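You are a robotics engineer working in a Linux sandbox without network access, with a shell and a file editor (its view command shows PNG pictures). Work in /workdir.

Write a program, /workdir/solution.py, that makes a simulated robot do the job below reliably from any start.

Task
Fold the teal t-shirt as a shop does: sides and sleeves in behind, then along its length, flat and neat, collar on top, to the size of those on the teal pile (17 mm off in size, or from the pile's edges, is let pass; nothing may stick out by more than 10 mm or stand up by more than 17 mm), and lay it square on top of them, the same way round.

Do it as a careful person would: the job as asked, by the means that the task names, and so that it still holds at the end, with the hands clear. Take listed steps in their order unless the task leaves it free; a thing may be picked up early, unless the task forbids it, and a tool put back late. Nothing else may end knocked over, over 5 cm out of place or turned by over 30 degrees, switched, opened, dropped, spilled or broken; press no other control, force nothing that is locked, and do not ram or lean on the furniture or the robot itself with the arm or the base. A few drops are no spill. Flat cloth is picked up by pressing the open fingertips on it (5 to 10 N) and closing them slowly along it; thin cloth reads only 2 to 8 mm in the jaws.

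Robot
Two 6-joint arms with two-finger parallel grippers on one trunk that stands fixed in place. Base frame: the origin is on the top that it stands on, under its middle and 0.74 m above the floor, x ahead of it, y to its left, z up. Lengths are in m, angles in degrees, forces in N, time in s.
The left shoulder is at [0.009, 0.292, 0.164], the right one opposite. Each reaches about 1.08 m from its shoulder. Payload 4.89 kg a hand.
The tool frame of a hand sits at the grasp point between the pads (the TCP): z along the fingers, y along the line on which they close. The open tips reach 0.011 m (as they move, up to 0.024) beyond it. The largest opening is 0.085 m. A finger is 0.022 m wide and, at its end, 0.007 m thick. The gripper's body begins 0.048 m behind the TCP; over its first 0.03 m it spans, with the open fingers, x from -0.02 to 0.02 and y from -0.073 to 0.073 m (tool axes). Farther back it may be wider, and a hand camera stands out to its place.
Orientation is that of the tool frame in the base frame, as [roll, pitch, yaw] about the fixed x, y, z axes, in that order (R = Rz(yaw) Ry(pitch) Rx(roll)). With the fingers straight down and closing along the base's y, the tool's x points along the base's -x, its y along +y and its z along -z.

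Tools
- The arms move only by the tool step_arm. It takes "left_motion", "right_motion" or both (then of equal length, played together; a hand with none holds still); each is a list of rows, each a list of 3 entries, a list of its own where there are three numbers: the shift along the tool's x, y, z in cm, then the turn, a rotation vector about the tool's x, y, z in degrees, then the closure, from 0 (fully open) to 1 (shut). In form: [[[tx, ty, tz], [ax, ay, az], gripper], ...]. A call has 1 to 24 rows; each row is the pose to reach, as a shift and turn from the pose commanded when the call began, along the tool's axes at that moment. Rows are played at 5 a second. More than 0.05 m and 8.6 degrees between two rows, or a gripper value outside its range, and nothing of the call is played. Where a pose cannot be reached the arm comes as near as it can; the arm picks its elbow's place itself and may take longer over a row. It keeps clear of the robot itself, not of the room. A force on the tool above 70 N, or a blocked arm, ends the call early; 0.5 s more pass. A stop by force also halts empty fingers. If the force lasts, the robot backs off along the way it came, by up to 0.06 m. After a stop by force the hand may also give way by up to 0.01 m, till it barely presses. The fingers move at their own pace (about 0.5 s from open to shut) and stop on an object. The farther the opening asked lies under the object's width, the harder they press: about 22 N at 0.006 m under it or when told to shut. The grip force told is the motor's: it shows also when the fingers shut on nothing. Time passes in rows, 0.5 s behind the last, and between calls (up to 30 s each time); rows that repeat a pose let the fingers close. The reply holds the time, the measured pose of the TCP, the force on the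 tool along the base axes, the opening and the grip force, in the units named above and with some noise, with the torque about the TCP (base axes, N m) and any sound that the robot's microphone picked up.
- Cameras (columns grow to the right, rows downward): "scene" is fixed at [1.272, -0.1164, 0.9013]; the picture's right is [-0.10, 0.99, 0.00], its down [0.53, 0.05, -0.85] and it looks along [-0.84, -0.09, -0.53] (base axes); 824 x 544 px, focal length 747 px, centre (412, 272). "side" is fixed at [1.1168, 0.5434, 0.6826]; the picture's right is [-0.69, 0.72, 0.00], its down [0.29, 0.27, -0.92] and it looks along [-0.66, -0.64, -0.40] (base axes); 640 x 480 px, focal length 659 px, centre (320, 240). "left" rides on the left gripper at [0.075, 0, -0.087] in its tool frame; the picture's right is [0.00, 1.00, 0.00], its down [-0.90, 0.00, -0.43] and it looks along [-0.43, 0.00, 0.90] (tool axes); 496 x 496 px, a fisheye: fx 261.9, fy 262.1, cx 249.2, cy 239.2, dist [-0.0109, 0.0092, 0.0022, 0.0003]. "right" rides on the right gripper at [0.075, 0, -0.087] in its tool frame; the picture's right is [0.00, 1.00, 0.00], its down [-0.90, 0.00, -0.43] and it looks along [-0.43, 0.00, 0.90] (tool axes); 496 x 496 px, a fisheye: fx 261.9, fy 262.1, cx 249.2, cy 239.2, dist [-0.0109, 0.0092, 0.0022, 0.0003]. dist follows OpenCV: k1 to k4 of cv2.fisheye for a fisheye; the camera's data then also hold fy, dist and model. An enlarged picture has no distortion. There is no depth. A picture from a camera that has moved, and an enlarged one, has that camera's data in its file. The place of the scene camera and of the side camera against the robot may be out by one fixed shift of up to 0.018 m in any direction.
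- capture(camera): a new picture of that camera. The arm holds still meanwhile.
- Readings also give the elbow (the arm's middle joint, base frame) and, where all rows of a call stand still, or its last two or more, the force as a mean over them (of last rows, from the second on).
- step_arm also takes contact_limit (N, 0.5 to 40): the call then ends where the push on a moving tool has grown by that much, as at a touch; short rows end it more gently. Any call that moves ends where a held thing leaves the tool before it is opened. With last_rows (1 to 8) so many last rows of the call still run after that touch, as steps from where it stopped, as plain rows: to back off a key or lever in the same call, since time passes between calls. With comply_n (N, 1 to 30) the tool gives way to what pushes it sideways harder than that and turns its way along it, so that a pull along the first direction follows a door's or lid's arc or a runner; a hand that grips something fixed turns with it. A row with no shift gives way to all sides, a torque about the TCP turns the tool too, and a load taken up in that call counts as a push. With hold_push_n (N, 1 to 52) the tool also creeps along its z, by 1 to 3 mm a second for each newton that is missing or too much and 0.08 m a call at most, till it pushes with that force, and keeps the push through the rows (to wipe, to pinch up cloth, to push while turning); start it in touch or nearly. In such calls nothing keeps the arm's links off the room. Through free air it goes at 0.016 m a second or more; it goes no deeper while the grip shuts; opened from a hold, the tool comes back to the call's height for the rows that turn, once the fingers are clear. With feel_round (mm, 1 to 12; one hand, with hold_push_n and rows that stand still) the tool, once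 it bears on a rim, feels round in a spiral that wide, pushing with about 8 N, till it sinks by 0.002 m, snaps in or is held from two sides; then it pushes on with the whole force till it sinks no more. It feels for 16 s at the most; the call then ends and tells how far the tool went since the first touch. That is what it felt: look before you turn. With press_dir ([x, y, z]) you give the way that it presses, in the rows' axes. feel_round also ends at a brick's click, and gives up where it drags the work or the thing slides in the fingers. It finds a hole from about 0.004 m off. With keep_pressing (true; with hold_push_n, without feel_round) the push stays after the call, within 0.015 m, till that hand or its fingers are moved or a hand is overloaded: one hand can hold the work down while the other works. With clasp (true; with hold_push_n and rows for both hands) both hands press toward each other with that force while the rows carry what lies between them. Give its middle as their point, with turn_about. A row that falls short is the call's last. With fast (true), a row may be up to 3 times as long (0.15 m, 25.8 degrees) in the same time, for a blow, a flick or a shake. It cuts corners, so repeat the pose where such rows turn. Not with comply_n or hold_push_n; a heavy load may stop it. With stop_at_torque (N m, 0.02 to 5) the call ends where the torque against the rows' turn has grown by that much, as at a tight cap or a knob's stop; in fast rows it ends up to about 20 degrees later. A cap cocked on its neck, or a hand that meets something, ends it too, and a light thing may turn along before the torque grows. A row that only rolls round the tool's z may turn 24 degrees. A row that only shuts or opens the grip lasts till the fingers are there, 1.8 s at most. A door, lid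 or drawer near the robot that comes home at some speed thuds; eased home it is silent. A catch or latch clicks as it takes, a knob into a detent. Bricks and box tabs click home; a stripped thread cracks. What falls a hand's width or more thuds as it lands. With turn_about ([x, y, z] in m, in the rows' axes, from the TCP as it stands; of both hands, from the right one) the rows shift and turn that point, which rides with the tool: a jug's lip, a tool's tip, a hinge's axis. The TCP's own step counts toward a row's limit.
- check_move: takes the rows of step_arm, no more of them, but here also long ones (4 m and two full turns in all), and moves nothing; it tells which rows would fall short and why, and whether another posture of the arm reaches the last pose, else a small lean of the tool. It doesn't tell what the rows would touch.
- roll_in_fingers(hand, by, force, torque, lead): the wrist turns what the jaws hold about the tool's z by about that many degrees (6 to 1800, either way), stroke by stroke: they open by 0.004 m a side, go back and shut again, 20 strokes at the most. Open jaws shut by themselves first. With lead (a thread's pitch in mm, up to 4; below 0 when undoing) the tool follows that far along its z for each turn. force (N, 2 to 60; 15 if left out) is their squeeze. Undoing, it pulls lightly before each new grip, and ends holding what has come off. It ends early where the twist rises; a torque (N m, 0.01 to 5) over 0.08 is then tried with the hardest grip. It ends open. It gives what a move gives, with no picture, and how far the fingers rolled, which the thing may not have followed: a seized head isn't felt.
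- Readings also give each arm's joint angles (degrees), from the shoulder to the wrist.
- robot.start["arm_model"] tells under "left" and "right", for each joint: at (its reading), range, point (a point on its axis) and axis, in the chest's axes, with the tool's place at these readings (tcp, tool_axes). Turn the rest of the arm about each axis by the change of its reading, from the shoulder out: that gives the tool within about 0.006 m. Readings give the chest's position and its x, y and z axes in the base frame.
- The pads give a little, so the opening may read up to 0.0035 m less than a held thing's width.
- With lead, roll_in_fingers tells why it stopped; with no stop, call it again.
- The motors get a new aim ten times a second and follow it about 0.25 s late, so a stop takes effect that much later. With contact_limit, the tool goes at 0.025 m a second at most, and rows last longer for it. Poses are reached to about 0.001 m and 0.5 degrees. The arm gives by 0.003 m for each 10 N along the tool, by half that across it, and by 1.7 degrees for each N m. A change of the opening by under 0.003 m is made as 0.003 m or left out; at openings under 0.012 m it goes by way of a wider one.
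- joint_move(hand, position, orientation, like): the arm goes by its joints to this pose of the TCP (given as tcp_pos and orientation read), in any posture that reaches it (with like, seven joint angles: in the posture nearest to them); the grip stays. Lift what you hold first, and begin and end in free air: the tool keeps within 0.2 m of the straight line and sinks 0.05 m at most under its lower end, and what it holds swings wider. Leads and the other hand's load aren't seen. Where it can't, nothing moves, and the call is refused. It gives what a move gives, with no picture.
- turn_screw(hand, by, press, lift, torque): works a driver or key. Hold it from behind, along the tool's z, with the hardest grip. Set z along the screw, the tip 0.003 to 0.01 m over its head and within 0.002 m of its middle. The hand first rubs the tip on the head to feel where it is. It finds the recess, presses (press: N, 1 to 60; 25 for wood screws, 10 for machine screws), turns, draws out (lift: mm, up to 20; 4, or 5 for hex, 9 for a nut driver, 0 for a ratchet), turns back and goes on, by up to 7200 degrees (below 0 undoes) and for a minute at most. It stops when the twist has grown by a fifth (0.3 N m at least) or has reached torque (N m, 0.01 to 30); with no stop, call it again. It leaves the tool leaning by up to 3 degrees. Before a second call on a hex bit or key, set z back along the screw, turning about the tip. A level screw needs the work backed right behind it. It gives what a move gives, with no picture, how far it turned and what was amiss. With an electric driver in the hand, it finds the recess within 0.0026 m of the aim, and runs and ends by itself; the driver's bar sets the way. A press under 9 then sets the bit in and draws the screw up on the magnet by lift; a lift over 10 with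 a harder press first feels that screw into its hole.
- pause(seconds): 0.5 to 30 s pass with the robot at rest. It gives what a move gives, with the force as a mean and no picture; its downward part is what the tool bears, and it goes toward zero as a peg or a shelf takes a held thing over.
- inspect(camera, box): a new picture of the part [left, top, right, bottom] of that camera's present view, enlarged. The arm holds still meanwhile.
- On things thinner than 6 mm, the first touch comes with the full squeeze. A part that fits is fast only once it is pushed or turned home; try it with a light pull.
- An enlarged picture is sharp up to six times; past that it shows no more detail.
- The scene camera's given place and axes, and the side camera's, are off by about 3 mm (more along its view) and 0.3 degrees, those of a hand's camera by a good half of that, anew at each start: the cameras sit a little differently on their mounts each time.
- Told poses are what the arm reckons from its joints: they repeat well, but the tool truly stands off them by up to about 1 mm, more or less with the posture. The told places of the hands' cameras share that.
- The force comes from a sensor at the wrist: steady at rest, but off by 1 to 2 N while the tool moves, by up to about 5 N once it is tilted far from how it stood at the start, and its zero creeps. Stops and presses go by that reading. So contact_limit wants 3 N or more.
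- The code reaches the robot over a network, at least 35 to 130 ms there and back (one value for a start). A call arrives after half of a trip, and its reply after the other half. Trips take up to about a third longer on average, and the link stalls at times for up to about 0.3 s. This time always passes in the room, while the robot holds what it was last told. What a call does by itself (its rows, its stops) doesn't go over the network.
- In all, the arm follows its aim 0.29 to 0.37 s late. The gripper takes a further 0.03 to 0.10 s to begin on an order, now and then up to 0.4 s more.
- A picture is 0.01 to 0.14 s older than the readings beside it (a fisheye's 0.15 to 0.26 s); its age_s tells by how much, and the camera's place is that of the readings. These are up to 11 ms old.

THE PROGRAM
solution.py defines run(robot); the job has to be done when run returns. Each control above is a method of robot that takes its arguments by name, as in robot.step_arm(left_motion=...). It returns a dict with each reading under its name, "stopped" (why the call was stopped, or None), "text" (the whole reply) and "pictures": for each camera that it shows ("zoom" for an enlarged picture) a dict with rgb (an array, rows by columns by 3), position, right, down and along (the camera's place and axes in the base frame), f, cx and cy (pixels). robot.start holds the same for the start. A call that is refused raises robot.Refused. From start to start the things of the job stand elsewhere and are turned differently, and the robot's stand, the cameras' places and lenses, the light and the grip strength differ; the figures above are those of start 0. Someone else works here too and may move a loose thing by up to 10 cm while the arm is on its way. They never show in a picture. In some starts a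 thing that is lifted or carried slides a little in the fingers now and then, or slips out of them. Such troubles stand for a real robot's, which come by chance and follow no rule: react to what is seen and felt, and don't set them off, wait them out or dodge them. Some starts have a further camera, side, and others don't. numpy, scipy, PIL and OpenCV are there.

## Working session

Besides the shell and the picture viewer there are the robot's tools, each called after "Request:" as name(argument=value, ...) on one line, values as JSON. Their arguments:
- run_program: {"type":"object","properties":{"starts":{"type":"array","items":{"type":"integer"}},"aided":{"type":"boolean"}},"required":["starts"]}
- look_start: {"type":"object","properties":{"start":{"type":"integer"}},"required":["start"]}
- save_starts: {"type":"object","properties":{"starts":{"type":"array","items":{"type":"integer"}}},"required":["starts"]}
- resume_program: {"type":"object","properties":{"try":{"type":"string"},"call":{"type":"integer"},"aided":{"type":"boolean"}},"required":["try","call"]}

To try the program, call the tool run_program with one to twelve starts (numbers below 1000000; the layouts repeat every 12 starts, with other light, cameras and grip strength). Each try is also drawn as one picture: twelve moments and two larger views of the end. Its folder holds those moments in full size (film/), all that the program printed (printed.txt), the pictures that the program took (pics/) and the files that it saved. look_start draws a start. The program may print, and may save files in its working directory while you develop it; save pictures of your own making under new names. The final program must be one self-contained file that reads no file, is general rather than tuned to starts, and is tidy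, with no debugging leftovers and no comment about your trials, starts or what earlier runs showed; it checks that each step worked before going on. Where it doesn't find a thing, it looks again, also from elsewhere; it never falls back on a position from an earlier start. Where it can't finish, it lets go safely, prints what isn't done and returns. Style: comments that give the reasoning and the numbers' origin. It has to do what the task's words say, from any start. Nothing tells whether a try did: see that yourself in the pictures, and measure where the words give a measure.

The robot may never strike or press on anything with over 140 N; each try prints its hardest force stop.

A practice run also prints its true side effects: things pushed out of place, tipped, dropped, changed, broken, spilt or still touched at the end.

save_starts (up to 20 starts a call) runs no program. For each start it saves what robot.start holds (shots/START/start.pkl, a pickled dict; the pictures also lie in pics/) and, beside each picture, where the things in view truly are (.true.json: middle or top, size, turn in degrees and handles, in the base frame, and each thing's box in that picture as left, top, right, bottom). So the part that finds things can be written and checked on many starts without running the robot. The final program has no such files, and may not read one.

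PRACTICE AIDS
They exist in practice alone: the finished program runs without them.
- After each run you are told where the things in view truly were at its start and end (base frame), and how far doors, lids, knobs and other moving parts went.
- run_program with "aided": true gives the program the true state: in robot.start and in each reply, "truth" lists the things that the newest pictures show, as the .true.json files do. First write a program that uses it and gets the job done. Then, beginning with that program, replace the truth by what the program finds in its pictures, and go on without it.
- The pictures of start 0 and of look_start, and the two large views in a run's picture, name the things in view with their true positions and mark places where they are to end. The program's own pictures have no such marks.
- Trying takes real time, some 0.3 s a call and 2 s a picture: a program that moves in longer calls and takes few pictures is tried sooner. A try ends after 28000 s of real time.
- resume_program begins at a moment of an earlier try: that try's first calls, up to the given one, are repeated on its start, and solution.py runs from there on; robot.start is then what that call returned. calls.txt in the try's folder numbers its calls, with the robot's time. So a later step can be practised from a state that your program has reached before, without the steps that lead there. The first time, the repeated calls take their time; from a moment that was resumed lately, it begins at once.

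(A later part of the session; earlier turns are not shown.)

```bash
cd /workdir; python3 dev/sum.py 043 | sed 's/\*\*STRAIN[^;]*;//g' | cut -c1-330; grep -h STRAIN runs/043*/log.txt | cut -c1-12 | sort | uniq -c
```

```text
== 205
   heap lie.93[.87 .92 .99 .89 .00 .98] lie.92[.85 .72 .99 .99 .95 .96] L0.421 top025 top034 W0.185
    beyond 0.226 -0.225+0.027j -3.197 **TROUBLE the hem half does not lie right on the pile 359.1; 0.0040 heap 0.0029 0.0029 0.0000/0.0025 0.0025 0.0011/0.0036 lie.71[.00 .86 .99 .99 .99 .80] 0.0025/0.0029 0.0029 0.0025/0.0032 lie.90[.86 .66 .99 .99 .90 .83] 0.0022/0.0029 0.0029 0.0029/0.0032 lie.87[.85 .86 .99 .99 .98 .98] L0.4
    0.0032/0.0032 beyond 0.236 -0.236+0.013j -3.772 0.0032/0.0043 reach 0.194 (0.007+0.070j -0.007-0.070j) flip077 HEIGHT 0.068 (0.072)
   sides -86/93 -85/92 -86/94 -85/91 -86/91 ends 7/198 7/228 4/219 3/225 4/213
   packet 0.015+0.001j 1.350 over ((0.003 0.002) (-0.004 -0.006)) larger (-0.001 -0.004) top072
   packet 0.015+0.001j 1.350 over ((0.003 0.002) (-0.004 -0.007)) larger (-0.001 -0.005) top072
   **END None 852.6;
== 214
   heap **TROUBLE no sleeve came to lie flat 49.8; heap lie.92[.85 .86 .98 .99 .97 .98] L0.427 top035 top037 W0.183
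   beyond 0.237 -0.238+0.005j -0.267 0.0061/0.0067 reach 0.195 (0.002+0.070j -0.002-0.070j) flip080 HEIGHT 0.076 (0.076)
   sides -83/100 -84/99 -85/98 -83/96 -82/91 ends 5/195 1/226 0/221 0/227 2/224
   packet 0.019+0.009j -1.723 over ((0.006 0.002) (-0.001 -0.005)) larger (0.005 -0.003) top076
   packet 0.019+0.009j -1.723 over ((0.007 0.001) (-0.002 -0.005)) larger (0.005 -0.004) top074
   **END None 328.6;
== 215
   heap lie.94[.86 .93 .99 .99 .96 .97] L0.422 top036 top035 W0.182
   beyond 0.237 -0.236+0.009j -3.121 0.0027/0.0044 reach 0.193 (0.000+0.070j -0.000-0.070j) flip085 HEIGHT 0.071 (0.074)
   sides -83/100 -87/98 -89/101 -86/101 -84/97 ends -1/203 -1/213 0/210 0/213 1/210
   packet 0.005+0.013j 1.189 over ((-0.005 0.006) (0.003 -0.003)) larger (-0.003 0.003) top074
   packet 0.005+0.013j 1.189 over ((-0.007 0.007) (0.002 -0.004)) larger (-0.005 0.003) top073
   **END None 294.6;
== 216
   heap lie.93[.86 .59 1 .99 .98 .89] lie.85[.93 .83 1 .99 .98 .97] L0.436 top025 top028 W0.179
   beyond 0.233 -0.234+0.011j -0.293 0.0021/0.0039 reach 0.191 (0.004+0.070j -0.004-0.070j) flip086 HEIGHT 0.069 (0.075)
   sides -79/91 -82/93 -82/95 -84/95 -85/93 ends 12/196 3/215 -2/203 -5/213 -6/198
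   packet -0.005+0.004j 1.125 over ((-0.010 0.001) (0.006 -0.008)) larger (-0.004 -0.007) top075
   packet -0.005+0.004j 1.125 over ((-0.012 0.001) (0.004 -0.004)) larger (-0.008 -0.003) top076
   **END None 364.5;
== 217
   heap **TROUBLE stopped in row 4 (left hand): the held thing left the tool; the commanded pose is ; heap lie.71[.73 .68 1 .99 .00 .00] **TROUBLE the cloth is out of reach 275.0; heap lie.80[.86 .56 .99 .94 .00 .74] lie.90[.87 .85 .99 .99 .84 .89] L0.425 top046 top044 W0.190
    beyond 0.243 -0.238+0.007j -10.1 0.0032/0.0012      0.0012 0.0056 reach 0.184 (0.007+0.070j -0.007-0.070j) flip092 HEIGHT 0.071 (0.076)
   sides -91/97 -89/98 -90/100 -89/101 -83/99 ends -1/207 -1/220 -3/207 0/216 2/202
   packet 0.004+0.009j -0.589 over ((-0.007 0.007) (0.003 -0.003)) larger (-0.004 0.004) top076
   packet 0.004+0.009j -0.589 over ((-0.007 0.008) (0.003 -0.003)) larger (-0.004 0.005) top077
   **END None 684.1;
== 218
   heap lie.83[.85 .77 .99 1 .88 .89] L0.429 top032 top045 W0.180
   beyond 0.241 -0.234+0.009j -3.130 0.0032/0.0032 reach 0.194 (-0.004+0.070j 0.004-0.070j) flip092 HEIGHT 0.074 (0.075)
   sides -90/93 -95/94 -98/93 -98/92 -96/88 ends 3/212 4/225 3/225 8/222 10/220
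   packet 0.019+0.019j 1.865 over ((0.008 0.000) (-0.004 0.005)) larger (0.004 0.006) top075
   packet 0.019+0.019j 1.865 over ((0.007 0.001) (-0.004 0.004)) larger (0.003 0.005) top075
   **END None 316.2;
== 219
   heap **TROUBLE no sleeve came to lie flat 49.1; heap lie.83[.86 .85 .99 .99 .96 .95] L0.431 top024 top024 W0.175
   beyond 0.230 -0.231+0.006j 2.201 0.0040/0.0040 reach 0.190 (-0.002+0.070j 0.002-0.070j) flip085 HEIGHT 0.074 (0.076)
   sides -72/101 -75/98 -77/96 -78/97 -76/97 ends 83/182 5/212 3/212 4/220 6/216
   packet 0.011+0.008j -3.924 over ((0.000 0.003) (-0.004 -0.012)) larger (-0.004 -0.008) top076
   packet 0.011+0.008j -3.924 over ((-0.001 0.004) (-0.004 -0.014)) larger (-0.004 -0.010) top076
   packet 0.011+0.008j -3.924 over ((-0.001 0.004) (-0.004 -0.014)) larger (-0.004 -0.009) top074
   **END None 368.6;
== 220
   heap lie.88[.85 .67 .99 .97 .96 .91] lie.88[.86 .85 .99 .99 .95 .99] L0.429 top033 top032 W0.182
    beyond 0.242 -0.238-0.000j -1.643 0.0044/0.0031 reach 0.196 (0.010+0.070j -0.010-0.070j) flip083 HEIGHT 0.074 (0.074)
   sides -86/88 -88/91 -89/94 -89/96 -90/94 ends 8/232 6/239 3/227 1/228 2/212
   packet 0.022+0.005j 3.072 over ((0.014 0.001) (-0.003 -0.003)) larger (0.011 -0.002) top074
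   **TROUBLE the shirt does not lie square on the pile 445.1; heap **TROUBLE no sleeve came to lie flat 609.9; heap lie.81[.85 .82 .99 .99 .89 .98] L0.424 top026 top039 W0.185
   beyond 0.234 -0.236+0.005j 3.303 0.0036/0.0039 reach 0.196 (0.000+0.070j -0.000-0.070j) flip083 HEIGHT 0.073 (0.074)
   sides -92/93 -89/94 -87/97 -86/99 -87/97 ends 2/203 0/222 -1/211 -1/217 -2/210
   packet 0.010+0.003j 1.743 over ((-0.002 0.005) (0.001 -0.002)) larger (-0.001 0.003) top074
   packet 0.010+0.003j 1.743 over ((-0.000 0.007) (0.004 -0.002)) larger (0.003 0.005) top073
   packet 0.010+0.003j 1.743 over ((-0.001 0.006) (0.003 -0.002)) larger (0.002 0.005) top073
   **END None 943.6;
== 221
   heap lie.93[.84 .88 .99 .99 .90 .00] lie.94[.88 .86 .97 .98 .96 .96] L0.433 top032 top037 W0.181
    beyond 0.238 -0.242+0.005j 1.973 0.0044/0.0041 reach 0.197 (-0.001+0.070j 0.001-0.070j) flip076 HEIGHT 0.071 (0.072)
   sides -83/101 -87/100 -85/100 -84/97 -83/91 ends 3/201 2/214 0/219 0/226 1/215
   packet 0.011+0.007j -1.850 over ((-0.000 0.007) (-0.000 -0.006)) larger (-0.001 0.001) top072
   packet 0.011+0.007j -1.850 over ((-0.001 0.006) (-0.000 -0.006)) larger (-0.001 -0.000) top071
   packet 0.011+0.007j -1.850 over ((-0.000 0.008) (0.000 -0.006)) larger (-0.000 0.002) top069
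   packet 0.011+0.007j -1.850 over ((0.000 0.007) (-0.000 -0.006)) larger (0.000 0.001) top069
   **END None 425.7;
== 222
   heap lie.86[.86 .81 .99 .98 .97 .97] L0.408 top039 top043 W0.185
   beyond 0.227 -0.231+0.014j 0.250 0.0040/0.0032 reach 0.180 (-0.006+0.070j 0.006-0.070j) flip088 HEIGHT 0.086 (0.087)
   HEIGHT 0.086 (0.087)
   **TROUBLE the shirt does not lie flat on the pile 304.9; heap lie.93[.87 .87 .99 .99 .95 .99] L0.423 top029 top030 W0.183
      beyond 0.229 -0.228+0.022j 1.375 0.0013/0.0040 0.0043 reach 0.186 (0.005+0.070j -0.005-0.070j) flip077 HEIGHT 0.069 (0.069)
   sides -81/105 -84/99 -89/98 -86/93 -83/89 ends -4/197 -4/216 -2/207 2/222 5/215
   packet 0.012+0.006j -4.756 over ((-0.001 0.007) (0.000 -0.002)) larger (-0.001 0.005) top069
   packet 0.012+0.006j -4.756 over ((-0.002 0.006) (-0.001 -0.003)) larger (-0.003 0.004) top069
   **END None 711.8;
== 223
   heap lie.87[.57 .85 1 .99 .86 .97] lie.90[.88 .82 .99 .99 .97 .90] L0.426 top026 top034 W0.185
   beyond 0.237 -0.234+0.013j 1.113 0.0013/0.0036 0.0036 reach 0.192 (0.007+0.070j -0.007-0.070j) flip090 HEIGHT 0.072 (0.073)
   sides -87/95 -88/94 -86/95 -85/97 -82/92 ends 6/198 4/228 2/217 2/224 4/213
   packet 0.019+0.008j 3.598 over ((0.003 0.002) (-0.004 -0.006)) larger (-0.001 -0.003) top073
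   packet 0.019+0.008j 3.598 over ((0.004 0.003) (-0.004 -0.006)) larger (-0.001 -0.003) top076
   packet 0.019+0.008j 3.598 over ((0.004 0.003) (-0.006 -0.006)) larger (-0.001 -0.003) top075
   **END None 465.2;
== 224
   heap lie.79[.62 .93 .97 .99 .00 .00] lie.80[.86 .86 .99 .95 .97 .99] L0.432 top026 top033 W0.177
   beyond 0.240 -0.241+0.003j -0.925 0.0032/0.0035 reach 0.200 (-0.000+0.070j 0.000-0.070j) flip078 HEIGHT 0.069 (0.071)
   sides -87/89 -86/92 -90/94 -87/94 -81/92 ends 2/200 0/215 -1/216 0/220 0/219
   packet 0.013+0.005j 0.344 over ((0.005 -0.002) (-0.002 -0.001)) larger (0.003 -0.003) top071
   packet 0.013+0.005j 0.344 over ((0.003 -0.002) (-0.002 -0.002)) larger (0.001 -0.004) top071
   **END None 382.6;
      1 STRAIN 0.003
      9 STRAIN 0.004
      2 STRAIN 0.005
      1 STRAIN 0.008
```

```bash
cd /workdir && ls && wc -l src/*.py && cat dev/build.sh && cat src/arm.py
```

```text
dev
old
pics
runs
shots
solution.py
src
start0
tmp
  430 src/arm.py
  740 src/job.py
  239 src/see.py
 1409 total
cd /workdir; cat src/arm.py src/see.py src/job.py dev/keys.py dev/debug.py dev/var.py $1 > solution.py
"""Fold the teal t-shirt as a shop does and lay it on the pile.

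The shirt is shaken out by laying it down from two corners until it lies flat on its
face; its sides, then its length are folded; the packet is turned the pile's way round,
hung from both hands and laid on the pile. Every step ends with a look from a hand camera.

Places and directions on the top are complex numbers, x + iy in the base frame (m).
"""
from contextlib import suppress
from itertools import product

import cv2
import numpy as np
from scipy.spatial import cKDTree
from scipy.spatial.transform import Rotation

HANDS = ('left', 'right')
SIDE = {'left': 1, 'right': -1}
OTHER = {'left': 'right', 'right': 'left'}
UP = np.array([0.0, 0.0, 1.0])


class Trouble(Exception):
    """A step did not work; the hands let go and the job goes on from what is then seen."""


def norm(v):
    return np.linalg.norm(v, axis=-1)


def unit(v):
    return v / np.maximum(norm(v), 1e-9)[..., None]


def way(z):
    """The direction of a complex number, as one of length 1."""
    return z / np.maximum(np.abs(z), 1e-9)


def degrees(z):
    return np.degrees(np.angle(z))


def heading(angle):
    return np.exp(1j * np.radians(angle))


def xy(z):
    return np.stack([np.real(z), np.imag(z)], -1)


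# ---------------------------------------------------------------- the arms' geometry

TIP = 0.024          # the shut fingertips end this far beyond the TCP
WIDEST = 0.085       # the largest opening


def pose(place, z, yaw=0.0, lean=0j, opening=0.0):
    """A hand's pose: shut fingertips' x, y, z, yaw, lean in x and y, opening.

    At yaw 0 the jaws close along y and the camera is on the robot's side. The lean points
    where the fingertips point and is as long as the tilt from upright in degrees.
    """
    return np.array([place.real, place.imag, z, yaw, lean.real, lean.imag, opening])


def axes(poses):
    """The tool's axes (as columns) for each pose."""
    c, s = np.cos(np.radians(poses[..., 3])), np.sin(np.radians(poses[..., 3]))
    o = 0 * c
    upright = np.stack([np.stack(row, -1) for row in ((-c, -s, o), (-s, c, o), (o, o, o - 1))], -2)
    tilt = np.radians(np.stack([poses[..., 5], -poses[..., 4], o], -1))
    return Rotation.from_rotvec(tilt.reshape(-1, 3)).as_matrix().reshape(upright.shape) @ upright


def drawn_back(opening):
    """How much shorter open fingers are than shut ones: 0.057 m links give the 0.013 m told."""
    return 0.057 - np.sqrt(0.057 ** 2 - (max(opening, 0.01) / 2 - 0.005) ** 2)


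# The robot stops short of itself but does not say how to get round, and does not guard its
# grippers from each other. So moves are checked on a model of rods, with the link lengths of
# arm_model and radii read off the pictures: base, shoulder, upper arm, elbow, forearm, two
# wrist links, flange, gripper, fingers, camera and the box opposite the camera.
RADII = np.array([.105, .09, .08, .09, .066, .05, .047, .046, .028, .02, .025, .02])
OWN_PAIRS = np.array([(i, j) for i in range(3) for j in range(6, 12)] + [(4, 10), (4, 11)]).T
BASE = 0.06 + 0.42j                                  # the left arm's; the right one is opposite
MAST = np.array([[0.0, 0.0, 0.0], [-0.06, 0.0, 1.0]])


def rod_gap(a, b):
    """The least distance between line segments a and b."""
    def dot(p, q):
        return np.einsum('...k,...k->...', p, q)
    u, v, w = a[..., 1, :] - a[..., 0, :], b[..., 1, :] - b[..., 0, :], a[..., 0, :] - b[..., 0, :]
    uu, uv, vv, uw, vw = dot(u, u) + 1e-9, dot(u, v), dot(v, v) + 1e-9, dot(u, w), dot(v, w)
    s = np.clip((uv * vw - vv * uw) / (uu * vv - uv * uv + 1e-12), 0, 1)
    t = np.clip((uv * s + vw) / vv, 0, 1)
    s = np.clip((uv * t - uw) / uu, 0, 1)
    return norm(w + s[..., None] * u - t[..., None] * v)


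def arm_rods(hand, poses):
    """One arm's rods for each pose (elbow up), and the squared depth to which it breaks limits."""
    mirror = np.array([1, SIDE[hand], 1.0])
    x, y, z = np.moveaxis(axes(poses), -1, 0) * mirror
    tip = poses[:, :3] * mirror
    base = np.array([BASE.real, BASE.imag, 0.164]) + 0 * tip
    flange = tip - 0.266 * z
    radius = norm((flange - base)[:, :2])
    swing = (np.arctan2((flange - base)[:, 1], (flange - base)[:, 0])
             + np.arcsin(np.minimum(1, 0.1335 / radius)))
    out = np.stack([np.cos(swing), np.sin(swing), 0 * swing], -1)
    across = np.cross(UP, out)
    link = np.cross(z, across)
    wrist = flange - 0.1 * unit(link)
    ahead, above = ((wrist - base) * out).sum(-1), (wrist - base)[:, 2]
    reach = np.hypot(ahead, above)
    bend = np.arccos(np.clip((reach ** 2 - 0.425 ** 2 - 0.392 ** 2) / (2 * 0.425 * 0.392), -1, 1))
    rise = np.arctan2(ahead, above) - np.arctan2(0.392 * np.sin(bend), 0.425 + 0.392 * np.cos(bend))
    elbow = base + 0.425 * (out * np.sin(rise)[:, None] + UP * np.cos(rise)[:, None])
    body, jaw = (0.04 + 0.1 * poses[:, 6:]) * y, poses[:, 6:] / 2 * y
    rods = mirror * np.stack([np.stack(ends, 1) for ends in (
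        (base - 0.16 * UP, base + 0.01 * UP),
        (base, base - 0.16 * across),
        (base - 0.138 * across, elbow - 0.138 * across),
        (elbow - 0.02 * across, elbow - 0.15 * across),
        (elbow - 0.007 * across, wrist + 0.127 * across),
        (wrist + 0.16 * across, wrist),
        (wrist - 0.01 * unit(link), flange),
        (flange - 0.02 * z, flange + 0.13 * z),
        (tip - 0.09 * z - body, tip - 0.09 * z + body),
        (tip - 0.03 * z - jaw, tip - 0.03 * z + jaw),
        (tip - 0.115 * z + 0.075 * x, tip - 0.13 * z + 0.03 * x),
        (tip - 0.14 * z - 0.05 * x, tip - 0.14 * z))], 1)
    i, j = OWN_PAIRS
    depth = np.c_[
        RADII[i] + RADII[j] + 0.006 - rod_gap(rods[:, i], rods[:, j]),
        0.15 - rod_gap(rods[:, 0], rods[:, 5]),
        RADII[2:8] + 0.02 - rod_gap(rods[:, 2:8], MAST),
        RADII[8:] + 0.048 - rod_gap(rods[:, 8:], MAST),            # its foot is wider
        -0.15 - rods[:, 2:5, :, 0].min(-1),                        # a wall may stand behind
        rods[:, 4:, :, 0].max(-1) + RADII[4:] - 0.69,              # and one ahead
        (RADII + 0.004 - rods[..., 2].min(-1))[:, [5, 6, 7, 8, 10, 11]],      # the top
        0.18 - radius, reach - 0.79, 0.16 - reach,                 # folded up or stretched out
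        0.2 * (0.4 - norm(link)),                                  # the wrist's dead point
        0.002 * (np.abs(SIDE[hand] * poses[:, 3] - np.degrees(swing)) - 155),
        0.003 * (norm(poses[:, 4:6]) - 62)]
    return rods, (np.maximum(depth, 0) ** 2).sum(1)


def overlap(left, right):
    """The squared depth to which the two arms' rods come nearer each other than 0.012 m."""
    depth = RADII[:, None] + RADII + 0.012 - rod_gap(left[:, :, None], right[:, None])
    return (np.maximum(depth, 0) ** 2).sum((1, 2))


def strain(rows):
    """How deep (m) each row of poses for both hands breaks any limit; 0 where it is clear."""
    (left, a), (right, b) = arm_rods('left', rows['left']), arm_rods('right', rows['right'])
    return np.sqrt(a + b + overlap(left, right))


def relax(rows, hands, freedom):
    """Lean the given hands, in place and smoothly over 5 rows, till the rows are clear.

    The fingertips stay where they are; `freedom` is 0 for a row that must not change.
    Returns the worst strain that is left.
    """
    leans = [(hand, k) for hand in hands for k in (4, 5)]
    index = np.arange(len(freedom))
    spread = np.maximum(0, 1 - np.abs(index[:, None] - index) / 5)
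    for _ in range(25):
        now = strain(rows)
        bad = np.flatnonzero((now > 0.001) & (freedom > 0))
        if not len(bad):
            break
        probe = {hand: np.tile(rows[hand][bad], (len(leans), 1, 1)) for hand in HANDS}
        for n, (hand, k) in enumerate(leans):
            probe[hand][n, :, k] += 0.5
        probed = strain({hand: probe[hand].reshape(-1, 7) for hand in HANDS})
        slope = (probed.reshape(len(leans), -1) - now[bad]).T / 0.5
        step = -unit(slope) * np.minimum(6, (now[bad] + 0.002) / np.maximum(norm(slope), 1e-5))[:, None]
        weight = spread[:, bad] * now[bad] / now[bad].max()
        change = weight @ step / np.maximum(weight.sum(1), 1e-9)[:, None]
        for n, (hand, k) in enumerate(leans):
            rows[hand][:, k] += change[:, n] * spread[:, bad].max(1) * freedom
    return strain(rows)[1:].max()


def grips(hand, place, inward, opening, like=0.0, rake=0.0, leeway=20.0, level=0.0):
    """Poses on the top whose jaws close within `leeway` degrees of `inward`, best first.

    The inner finger comes down on `place`. Both fingertips have to touch, so the hand may
    only tilt about the closing line. Best is upright, along `inward`, with a yaw near `like`.
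    """
    off, turn, tilt = (grid.ravel() for grid in np.meshgrid(
        np.linspace(-leeway, leeway, 5), np.arange(-360, 361, 180), np.arange(-48, 49, 6.0)))
    yaw = degrees(inward) - 90 + off + turn
    poses = np.c_[xy(place - opening / 2 * inward * heading(off)),
                  level + 0.011 * np.abs(np.sin(np.radians(tilt))),        # a finger's half width dips
                  yaw, xy(tilt * heading(yaw) + rake * inward * heading(off)), np.full(len(yaw), opening)]
    cost = (off / 20) ** 2 + (tilt / 22) ** 2 + ((yaw - like) / 90) ** 2
    clear = arm_rods(hand, poses)[1] + arm_rods(hand, poses + pose(0j, 0.07))[1] < 1e-6
    best = np.flatnonzero(clear)[np.argsort(cost[clear])][:60]
    return poses[best], cost[best]


# ---------------------------------------------------------------- moving the arms

class Arms:
    """Turns lists of poses into rows of step_arm and keeps track of where the hands are."""

    def __init__(self, robot):
        self.robot = robot
        self.reply = robot.start
        self.pose = {hand: pose(0j, 0, opening=min(WIDEST, self.width(hand))) for hand in HANDS}
        self.aim = {}
        for hand in HANDS:
            self.take_reading(hand)

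    def take_reading(self, hand):
        """Take the measured pose as the commanded one, as the robot does after a stop."""
        tcp = np.array(self.reply[hand + '_tcp_pos'], float)
        tool = Rotation.from_euler('xyz', self.reply[hand + '_orientation'], degrees=True).as_matrix()
        self.aim[hand] = (tcp, tool)
        lean = way(complex(*tool[:2, 2])) * np.degrees(np.arccos(np.clip(-tool[2, 2], -1, 1)))
        upright = Rotation.from_rotvec([-lean.imag, lean.real, 0], degrees=True).apply(tool[:, 0])
        joints = self.reply[hand + '_joint angles']
        wound = SIDE[hand] * (joints[6] - joints[0])       # tells which turn the yaw is in
        yaw = (degrees(-complex(*upright[:2])) - wound + 180) % 360 - 180 + wound
        tip = tcp + TIP * tool[:, 2]
        self.pose[hand] = pose(complex(*tip[:2]), tip[2], yaw, lean, self.pose[hand][6])

    def place(self, hand):
        return complex(*self.pose[hand][:2])

    def height(self, hand):
        return self.pose[hand][2]

    def force(self, hand):
        return np.array(self.reply[hand + '_contact_force'], float)

    def width(self, hand):
        return self.reply[hand + '_gripper_width']

    def moved(self, hand, by=0j, up=0.0, lean=None, opening=None):
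        """The hand's present pose with some changes."""
        new = self.pose[hand] + pose(by, up)
        if lean is not None:
            new[4:6] = xy(lean)
        if opening is not None:
            new[6] = opening
        return new

    def plan(self, ways, step=0.047, exact=0, pace=1):
        """Rows through the waypoints, `step` apart (one value, or one for each leg).

        The last `exact` waypoints keep their lean. Returns the rows and their worst strain.
        """
        start = self.pose
        ways = {hand: list(np.atleast_2d(points)) for hand, points in ways.items()}
        legs = max(map(len, ways.values()))
        points = {hand: [start[hand]] + ways.get(hand, []) for hand in HANDS}
        points = {hand: p + p[-1:] * (legs + 1 - len(p)) for hand, p in points.items()}
        rows, ends = {hand: [start[hand]] for hand in HANDS}, [0]
        for leg, length in enumerate(np.broadcast_to(step, legs)):
            change = {hand: points[hand][leg + 1] - points[hand][leg] for hand in HANDS}
            count = int(np.ceil(max(0.1, *(max(norm(c[:3]) / length, norm(c[3:6]) / 8.4 / pace)
                                           for c in change.values()))))
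            for hand in HANDS:       # the opening changes at once: in steps the jaws would flutter
                rows[hand] += [np.r_[(points[hand][leg] + change[hand] * k / count)[:6],
                                     points[hand][leg + 1][6]] for k in range(1, count + 1)]
            ends.append(ends[-1] + count)
        rows = {hand: np.array(rows[hand]) for hand in HANDS}
        index = np.arange(ends[-1] + 1)
        freedom = np.minimum(1, index / 1.5)
        if exact:
            freedom = np.minimum(freedom, np.clip((ends[-exact] - index) / 1.5, 0, 1))
        return rows, relax(rows, list(ways), freedom)

    def move(self, ways, step=0.047, exact=0, fast=False):
        """Move the hands through their waypoints (hand: one pose or several)."""
        pace = 3 if fast else 1
        rows, worst = self.plan(ways, step, exact, pace)
        if worst > 0.002: log('STRAIN', worst, [rows[h][strain(rows).argmax()] for h in HANDS])  #D
        if worst > 0.025:
            raise Trouble('the arms have no clear way')
        aims = {hand: [(*self.aim[hand], None)] for hand in ways}
        for i in range(1, len(rows['left'])):
            legs = {}
            for hand in ways:
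                tcp, tool, _ = aims[hand][-1]
                new = axes(rows[hand][i])
                legs[hand] = (tcp, tool, rows[hand][i, :3] - TIP * new[:, 2] - tcp,
                              Rotation.from_matrix(tool.T @ new).as_rotvec())
            # Leaning can take a row past the 0.05 m and 8.6 degrees allowed: then split it.
            parts = int(np.ceil(max(0.1, *(max(norm(shift) / 0.0497, np.degrees(norm(turn)) / 8.55) / pace
                                           for _, _, shift, turn in legs.values()))))
            for hand, (tcp, tool, shift, turn) in legs.items():
                aims[hand] += [(tcp + shift * k, tool @ Rotation.from_rotvec(turn * k).as_matrix(),
                                rows[hand][i, 6]) for k in np.arange(1, parts + 1) / parts]
        for first in range(1, len(aims[next(iter(ways))]), 24):
            self.play({hand: aims[hand][first:first + 24] for hand in ways}, fast)
        for hand in ways:
            self.pose[hand] = rows[hand][-1]

    def play(self, aims, fast):
        """One call of step_arm through the aims (hand: rows of TCP, axes, opening)."""
        motions = {}
        for hand, rows in aims.items():
            origin, frame = self.aim[hand]
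            motions[hand + '_motion'] = [
                [(100 * frame.T @ (tcp - origin)).tolist(),
                 Rotation.from_matrix(frame.T @ tool).as_rotvec(degrees=True).tolist(),
                 float(1 - opening / WIDEST)] for tcp, tool, opening in rows]
        try:
            self.reply = self.robot.step_arm(**motions, **({'fast': True} if fast else {}))
        except self.robot.Refused as refusal:
            for hand in aims:
                self.take_reading(hand)
            raise Trouble(f'a move was refused: {refusal}')
        for hand, rows in aims.items():
            self.aim[hand], self.pose[hand][6] = rows[-1][:2], rows[-1][2]
        missed = max(norm(self.aim[hand][0] - self.reply[hand + '_tcp_pos']) for hand in aims)
        stopped = self.reply['stopped']
        log_step(self, aims, missed)  #D
        if stopped or missed > 0.02:
            for hand in aims:
                self.take_reading(hand)
            if 'held thing' not in (stopped or '') or any(self.pose[hand][6] == 0 for hand in aims):
                raise Trouble(stopped or 'a hand fell short of its aim')
            # Open fingers that rest on cloth can count as holding it: go on from the nearest row.
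            nearest = np.argmin(sum(np.array([norm(tcp - self.aim[hand][0]) + 0.2 * norm((tool - self.aim[hand][1]).ravel())
                                              for tcp, tool, _ in rows]) for hand, rows in aims.items()))
            self.play({hand: rows[nearest:] for hand, rows in aims.items()}, fast)

    def choose(self, wanted, idle=None):
        """The best grips (hand: arguments of `grips`) that keep the arms apart, or None.

        A hand without a grip stays where it is, or at the pose `idle`.
        """
        poses, costs, rods = {}, {}, {}
        for hand in HANDS:
            poses[hand], costs[hand] = (grips(hand, *wanted[hand]) if hand in wanted else
                                        (np.array([self.pose[hand] if idle is None else idle]), np.zeros(1)))
            if not len(costs[hand]):
                return None
            rods[hand] = [arm_rods(hand, poses[hand] + pose(0j, up * (hand in wanted)))[0] for up in (0, 0.07)]
        total = costs['left'][:, None] + costs['right']
        order = np.argsort(total.ravel())
        for first in range(0, len(order), 200):
            i, j = np.unravel_index(order[first:first + 200], total.shape)
            clear = np.flatnonzero(sum(overlap(left[i], right[j]) for left, right in zip(*rods.values())) < 2e-6)
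            if len(clear):
                return {hand: poses[hand][k[clear[0]]] for hand, k in zip(HANDS, (i, j)) if hand in wanted}
        return None

    def pinch(self, wanted, thickness=0.002, hover=0.07, least=0.0009):
        """Press the open fingertips on the cloth with 5 to 10 N and shut them along it."""
        chosen = self.choose(wanted)
        if chosen is None:
            raise Trouble('the cloth is out of reach')
        inward = {hand: way(wanted[hand][0] - complex(*grip[:2])) for hand, grip in chosen.items()}

        def at(hand, z, opening=None):
            grip = chosen[hand].copy()
            if opening is not None:     # the hand follows the outer finger in, so the inner one does not drag the cloth
                grip += pose(inward[hand] * (grip[6] - opening) / 2, 0, opening=opening - grip[6])
            grip[2] += z - drawn_back(grip[6]) * np.cos(np.radians(norm(grip[4:6])))
            return grip
        for _ in range(3):
            self.move({hand: [self.moved(hand, up=max(0, hover - self.height(hand)), opening=grip[6]),
                              at(hand, hover), at(hand, thickness + 0.014)] for hand, grip in chosen.items()},
                      exact=2 if hover <= 0.07 else 1)
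            unloaded = {hand: self.force(hand)[2] for hand in chosen}
            level = dict.fromkeys(chosen, thickness)
            for _ in range(5):
                self.move({hand: at(hand, level[hand]) for hand in chosen}, exact=1)
                load = {hand: self.force(hand)[2] - unloaded[hand] for hand in chosen}
                # Arm and pads give about 0.001 m for each 2.2 N.
                level = {hand: level[hand] - np.clip((7.5 - load[hand]) / 2200, -0.01, 0.003) for hand in chosen}
                if all(3.5 < load[hand] < 14 for hand in chosen):
                    break
            # Slowly down to 0.012 m; from there the gripper would open again between steps.
            self.move({hand: [at(hand, level[hand], opening) for opening in (*np.linspace(grip[6], 0.013, 4), 0)]
                       for hand, grip in chosen.items()}, exact=5)
            log('pinched', [(h, round(self.width(h), 4), self.force(h)[2] - unloaded[h]) for h in chosen])  #D
            chosen = {hand: grip + pose(0.004 * inward[hand], 0, opening=0.008) 
                      for hand, grip in chosen.items() if self.width(hand) < least}
            if not chosen:
                return
            hover = thickness + 0.03
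        raise Trouble('the fingers did not get hold of the cloth')

    def press(self, spots, force):
        """Set the fingertips down at their poses or below, till each hand bears `force`."""
        spots = {hand: spot + pose(0j, -drawn_back(spot[6])) for hand, spot in spots.items()}
        self.move({hand: [self.moved(hand, up=max(0, 0.12 - self.height(hand)), opening=spot[6]),
                          spot + pose(0j, 0.07), spot] for hand, spot in spots.items()}, exact=2)
        unloaded = {hand: self.force(hand)[2] for hand in spots}
        for _ in range(14):
            loads = {hand: self.force(hand)[2] - unloaded[hand] for hand in spots}
            deeper = {hand: self.moved(hand, up=-0.004 if load < 0.8 else -0.002)
                      for hand, load in loads.items() if load < force}
            if not deeper:
                return
            self.move(deeper, exact=1)
        raise Trouble('the fingers found nothing to press on')

    def holds(self, hand):
        """Whether the jaws are shut on cloth: empty they read 0, on a double layer 0.0015 m or more."""
        return self.pose[hand][6] == 0 and self.width(hand) > 0.0009

    def let_go(self, towards, slide=0.03, wider=0.0):
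        """Open a little and slide off the cloth (hand: direction), which smooths the pinch out.

        A bunch of many layers swells as the jaws open and stays wedged in them, unless they open
        `wider`; the hand shifts so that only the outer finger makes that room.
        """
        self.move({hand: [self.moved(hand, (by + wider / 2) * toward, up, opening=self.width(hand) + 0.018 + wider)
                          for by, up in ((0, 0), (slide, 0), (slide + 0.01, 0.06))]
                   for hand, toward in towards.items()}, step=[0.02, 0.02, 0.035])

    def picture(self, hand, box=None):
        reply = self.robot.capture(camera=hand) if box is None else self.robot.inspect(camera=hand, box=box)
        self.seen = reply.get('truth')  #D
        return next(iter(reply['pictures'].values()))
```

```bash
cd /workdir && cat src/see.py
```

```text
# ---------------------------------------------------------------- seeing

CELL = 0.0012        # an enlarged picture of the whole shirt has about this much to a pixel
SPACING = 0.002      # between the points of an outline


def project(picture, places, z):
    """The pixels of places at height z, and whether the picture shows them."""
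    offset = np.dstack([np.real(places), np.imag(places), z + 0 * np.real(places)]) - picture['position']
    x, y, depth = (offset @ np.asarray(picture[axis]) for axis in ('right', 'down', 'along'))
    if picture.get('model') == 'fisheye':
        angle = np.arctan2(np.hypot(x, y), depth)
        bent = angle * np.polyval([*picture['dist'][::-1], 1], angle ** 2)
        scale, shown = bent / np.maximum(np.hypot(x, y), 1e-9), angle < 1.08
    else:
        scale, shown = 1 / np.maximum(depth, 1e-6), depth > 0.01
    u = picture['cx'] + picture['f'] * x * scale
    v = picture['cy'] + picture.get('fy', picture['f']) * y * scale
    rows, columns = picture['rgb'].shape[:2]
    return u, v, shown & (u >= 0) & (u <= columns - 1) & (v >= 0) & (v <= rows - 1)


def area(line):
    """The area inside a closed line, positive where it runs anticlockwise."""
    return np.sum(np.conj(line) * np.roll(line, -1)).imag / 2


def resample(corners):
    """Evenly spaced points along a closed line, anticlockwise."""
    corners = corners if area(corners) > 0 else corners[::-1]
    closed = np.r_[corners, corners[0]]
    run = np.r_[0, np.cumsum(np.abs(np.diff(closed)))]
    return np.interp(np.arange(0, run[-1], SPACING), run, closed)


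def tangents(line):
    return way(np.roll(line, -3) - np.roll(line, 3))


def symmetric(half):
    """The whole outline of a shape from the corners of its left half."""
    return resample(np.r_[half, np.conj(half[::-1])])


def distance_to(polygon, places):
    """How far each place lies outside the polygon (below 0 inside)."""
    contour = xy(polygon).astype(np.float32)
    return -np.array([cv2.pointPolygonTest(contour, (p.real, p.imag), True) for p in np.atleast_1d(places)])


def hull(places):
    return cv2.convexHull(xy(places).astype(np.float32))[:, 0] @ np.array([1, 1j])


class View:
    """Pictures from one place, laid flat on the level z around `centre`, and sorted by colour."""

    def __init__(self, pictures, z, centre, half, cell=CELL):
        self.z, self.cell, self.corner = z, cell, centre + half
        self.eye = np.asarray(pictures[0]['position'])
        self.grid = (self.corner - np.arange(0, 2 * half.real, cell)[:, None]
                     - 1j * np.arange(0, 2 * half.imag, cell))
        self.rgb = np.zeros((*self.grid.shape, 3), np.uint8)
        self.shown = np.zeros(self.grid.shape, bool)
        for picture in pictures:          # the enlarged one comes last and covers the wide one
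            u, v, shown = project(picture, self.grid, z)
            laid = cv2.remap(picture['rgb'], u.astype(np.float32), v.astype(np.float32), cv2.INTER_LINEAR)
            self.rgb[shown] = laid[shown]
            self.shown |= shown
        self.sort_colours()

    def sort_colours(self):
        """Mark teal cloth and the print on it, by log ratios to green, which do not depend on brightness."""
        level = cv2.GaussianBlur(self.rgb.astype(np.float32), (0, 0), 0.8) + 2
        red, blue = np.log(level[..., 0] / level[..., 1]), np.log(level[..., 2] / level[..., 1])
        lit, in_range = level[..., 1] > 14, level[..., 0] < 250
        top = in_range & (level[..., 1] > 60) & (red > -0.15) & (red - blue < 0.45) & (self.grid.real < 0.5)
        if top.sum() > 100:         # the grey top takes out the colour cast
            top &= red - blue <= np.percentile((red - blue)[top], 60)
            red, blue = red - np.median(red[top]), blue - np.median(blue[top])
        # Measured so (red, blue): teal (-0.6, 0.05), the arms' blue caps (-0.3, 0.13), the print
        # (0.1 to 1, -0.7 to -0.1), floor tiles (0.4, -0.5). Overexposed yellow would pass for teal.
        cool = lit & in_range & (red < 0)
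        self.teal = cool & (red + np.minimum(blue, 0) < -0.27) & (blue < 0.03 - 0.17 * red)
        self.pale_teal = cool & (red < -0.12) & (blue < 0.06 - 0.17 * red)       # as it shines when seen level
        # Where warm colour fills the view's width, the floor shows beyond the top's front edge.
        warm = lit & ~self.teal & (red - blue > 0.3)
        x, middle = self.grid[:, 0].real, self.shown & (np.abs(self.grid.imag - self.grid.imag.mean()) < 0.3)
        floor = x[(x > 0.4) & ((warm & middle).sum(1) > 0.45 * np.maximum(middle.sum(1), 0.25 / self.cell))]
        self.front = floor.min() if len(floor) * self.cell > 0.02 else np.inf
        # Of the other warm patches, those bordered by teal are the print.
        warm = (warm & (self.grid.real < self.front - 0.005)).astype(np.uint8)
        count, patch = cv2.connectedComponents(warm)
        rim = warm > cv2.erode(warm, np.ones((3, 3)), borderValue=0)
        by_teal = cv2.dilate(self.teal.astype(np.uint8), np.ones((7, 7))) > 0
        bordered = np.bincount(patch[rim & by_teal], minlength=count) > 0.3 * np.bincount(patch[rim], minlength=count)
        self.print = bordered[patch] & (warm > 0)
        self.cloth = self.teal | self.print

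    def cells(self, places):
        """Column and row of places."""
        return np.round(xy((self.corner - places) / self.cell)[..., ::-1]).astype(np.int32)

    def inside(self, polygon):
        return cv2.fillPoly(np.zeros(self.grid.shape, np.uint8), [self.cells(polygon)], 1) > 0

    def covered_by(self, polygon, height):
        """What an upright block on that polygon hides on this view's level."""
        eye = complex(*self.eye[:2])
        return hull(np.concatenate([eye + (polygon - eye) * (self.eye[2] - self.z) / (self.eye[2] - z)
                                    for z in (0, height)]))

    def outlines(self, mask, least):
        """The outer lines of the patches of more than `least` square metres, largest first."""
        mask = cv2.morphologyEx(mask.astype(np.uint8), cv2.MORPH_CLOSE, np.ones((3, 3)))
        mask = cv2.morphologyEx(mask, cv2.MORPH_OPEN, np.ones((3, 3)))
        found = []
        for contour in cv2.findContours(mask, cv2.RETR_EXTERNAL, cv2.CHAIN_APPROX_NONE)[0]:
            if cv2.contourArea(contour) * self.cell ** 2 > least:
                line = self.grid[contour[:, 0, 1], contour[:, 0, 0]]
                found.append(resample((np.roll(line, 1) + 2 * line + np.roll(line, -1)) / 4))
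        return sorted(found, key=area, reverse=True)

    def shows_print(self, outline):
        """Whether more of the print than a fingertip's worth shows inside an outline."""
        inside = cv2.erode(self.inside(outline).astype(np.uint8), np.ones((7, 7))) > 0
        return np.sum(self.print & inside) * self.cell ** 2 > 1e-4


class Outline:
    """The line round a piece of cloth, to which patterns are fitted."""

    TURN = 0.012     # in matching, an edge that is a radian askew counts as this far off

    def __init__(self, points):
        self.points, self.along = points, tangents(points)
        self.tree = cKDTree(np.c_[xy(points), xy(self.TURN * self.along)])

    def corners(self):
        """(place, direction into the cloth, angle) of each corner, judged over 0.024 m each way."""
        ahead, behind = (np.roll(self.points, k) - self.points for k in (-12, 12))
        angle = degrees(behind / ahead) % 360
        sharpest = np.min([np.roll(angle, k) for k in range(-8, 9)], axis=0)
        return [(self.points[i], way(ahead[i]) * heading(angle[i] / 2), angle[i])
                for i in np.flatnonzero((angle < 150) & (angle <= sharpest))]

    def fit(self, points, along, origin, turn, gates=(0.03, 0.02, 0.012, 0.008, 0.008)):
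        """Shift and turn a pattern (origin + turn * points) onto the line, by nearest points.

        Returns origin, turn and how far each of the pattern's points is left from the line.
        """
        for gate in (*gates, None):
            placed = origin + turn * points
            off, nearest = self.tree.query(np.c_[xy(placed), xy(self.TURN * turn * along)])
            if gate is None:
                return origin, turn, off
            normal, middle = 1j * self.along[nearest], placed.mean()
            weight = 1 / (1 + (off / gate) ** 4)
            system = np.c_[xy(normal), (10j * (placed - middle) / normal).real]
            target = ((self.points[nearest] - placed) / normal).real
            x, y, spin = np.linalg.solve((system.T * weight) @ system + np.eye(3), (system.T * weight) @ target)
            origin = middle + (origin - middle) * np.exp(10j * spin) + complex(x, y)
            turn = turn * np.exp(10j * spin)

    def outermost(self, place, outward, within):
        """The point near `place` that reaches farthest along `outward`, or None."""
        near = self.points[np.abs(self.points - place) < within]
        return near[np.argmax((near / outward).real)] if len(near) else None


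def agreement(off):
    """1 for a pattern that lies on the line, falling to 0 as it is left more than 0.008 m off."""
    return np.mean(1 / (1 + (off / 0.008) ** 4))


# The flat shirt, measured from above. The real part runs from the hem's middle to the collar.
HEM, ARMPIT, CUFF, SLEEVE, NECK = 0.158j, 0.252 + 0.158j, 0.236 + 0.192j, 0.30 + 0.24j, 0.415 + 0.05j
SHIRT = symmetric(np.array([HEM, ARMPIT, CUFF, SLEEVE, 0.367 + 0.132j, 0.403 + 0.057j, NECK,
                            0.404 + 0.03j, 0.40 + 0.005j]))
SHIRT_ALONG = tangents(SHIRT)


class Corner:
    """A corner of the pattern as found on an outline, near where (origin, turn) expects it.

    The cloth shears by several degrees without a wrinkle, so each corner is fitted by itself.
    `score` tells how much of the edge within `reach` of it has the pattern's shape.
    """

    def __init__(self, outline, corner, origin, turn, within, reach=0.11):
        middle = int(reach / SPACING)
        index = (np.argmin(np.abs(SHIRT - corner)) + np.arange(-middle, middle + 1)) % len(SHIRT)
        points, along = SHIRT[index], SHIRT_ALONG[index]
        inward = way(way(points[middle + 15] - corner) + way(points[middle - 15] - corner))
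        self.score, self.place, self.inward = 0.0, None, turn * inward
        for place, bisector, _ in outline.corners():
            if abs(place - origin - turn * corner) > within:
                continue
            for guess in (turn, bisector / inward):
                at, turned, off = outline.fit(points, along, place - guess * corner, guess, (0.02, 0.015, 0.01, 0.008))
                tip = outline.outermost(at + turned * corner, -turned * inward, 0.025)
                score = agreement(off)
                if tip is not None and abs(degrees(turned / turn)) < 35 and score > self.score:
                    self.score, self.place, self.inward = score, tip, turned * inward


def fit_shirt(outline):
    """Origin, turn and agreement of the whole pattern where it suits the outline best."""
    centre, fits = outline.points.mean(), []
    for turn in heading(np.arange(0, 360, 20)):
        origin, turn, off = outline.fit(SHIRT[::4], SHIRT_ALONG[::4], centre - turn * SHIRT.mean(), turn,
                                        (0.06, 0.04, 0.03, 0.02, 0.015, 0.015))
        fits.append((origin, turn, agreement(off / 2)))
    return max(fits, key=lambda fit: fit[2])


# A shirt of the pile seen from above, about its middle; the real part points to its collar.
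PILE_HALF = 0.1145 + 0.0945j
PILE_BOX = np.array([PILE_HALF, -np.conj(PILE_HALF), -PILE_HALF, np.conj(PILE_HALF)])
PIZZA = symmetric(np.array([-0.108 + 0.002j, -0.021 + 0.043j, -0.018 + 0.048j, -0.012 + 0.05j,
                            -0.005 + 0.048j, -0.002 + 0.042j]))
PIZZA_ALONG = tangents(PIZZA)


def find_piles(view, likeness=0.8):
    """(middle, direction of the collar) of each whole print with a folded shirt's worth of teal round it."""
    found = []
    for line in view.outlines(view.print, 0.003):
        outline, fits = Outline(line), []
        for turn in heading(np.arange(0, 360, 30)):
            middle, turn, off = outline.fit(PIZZA, PIZZA_ALONG, line.mean() - turn * PIZZA.mean(), turn)
            round_it = view.inside(middle + turn * PILE_BOX * 0.85) & view.shown & ~view.print
            if agreement(off * 1.5) > likeness and round_it.any() and view.teal[round_it].mean() > 0.85:
                fits.append((np.mean(off), middle, turn))
        if fits:
            found.append(min(fits, key=lambda fit: fit[0])[1:])
    return found
```

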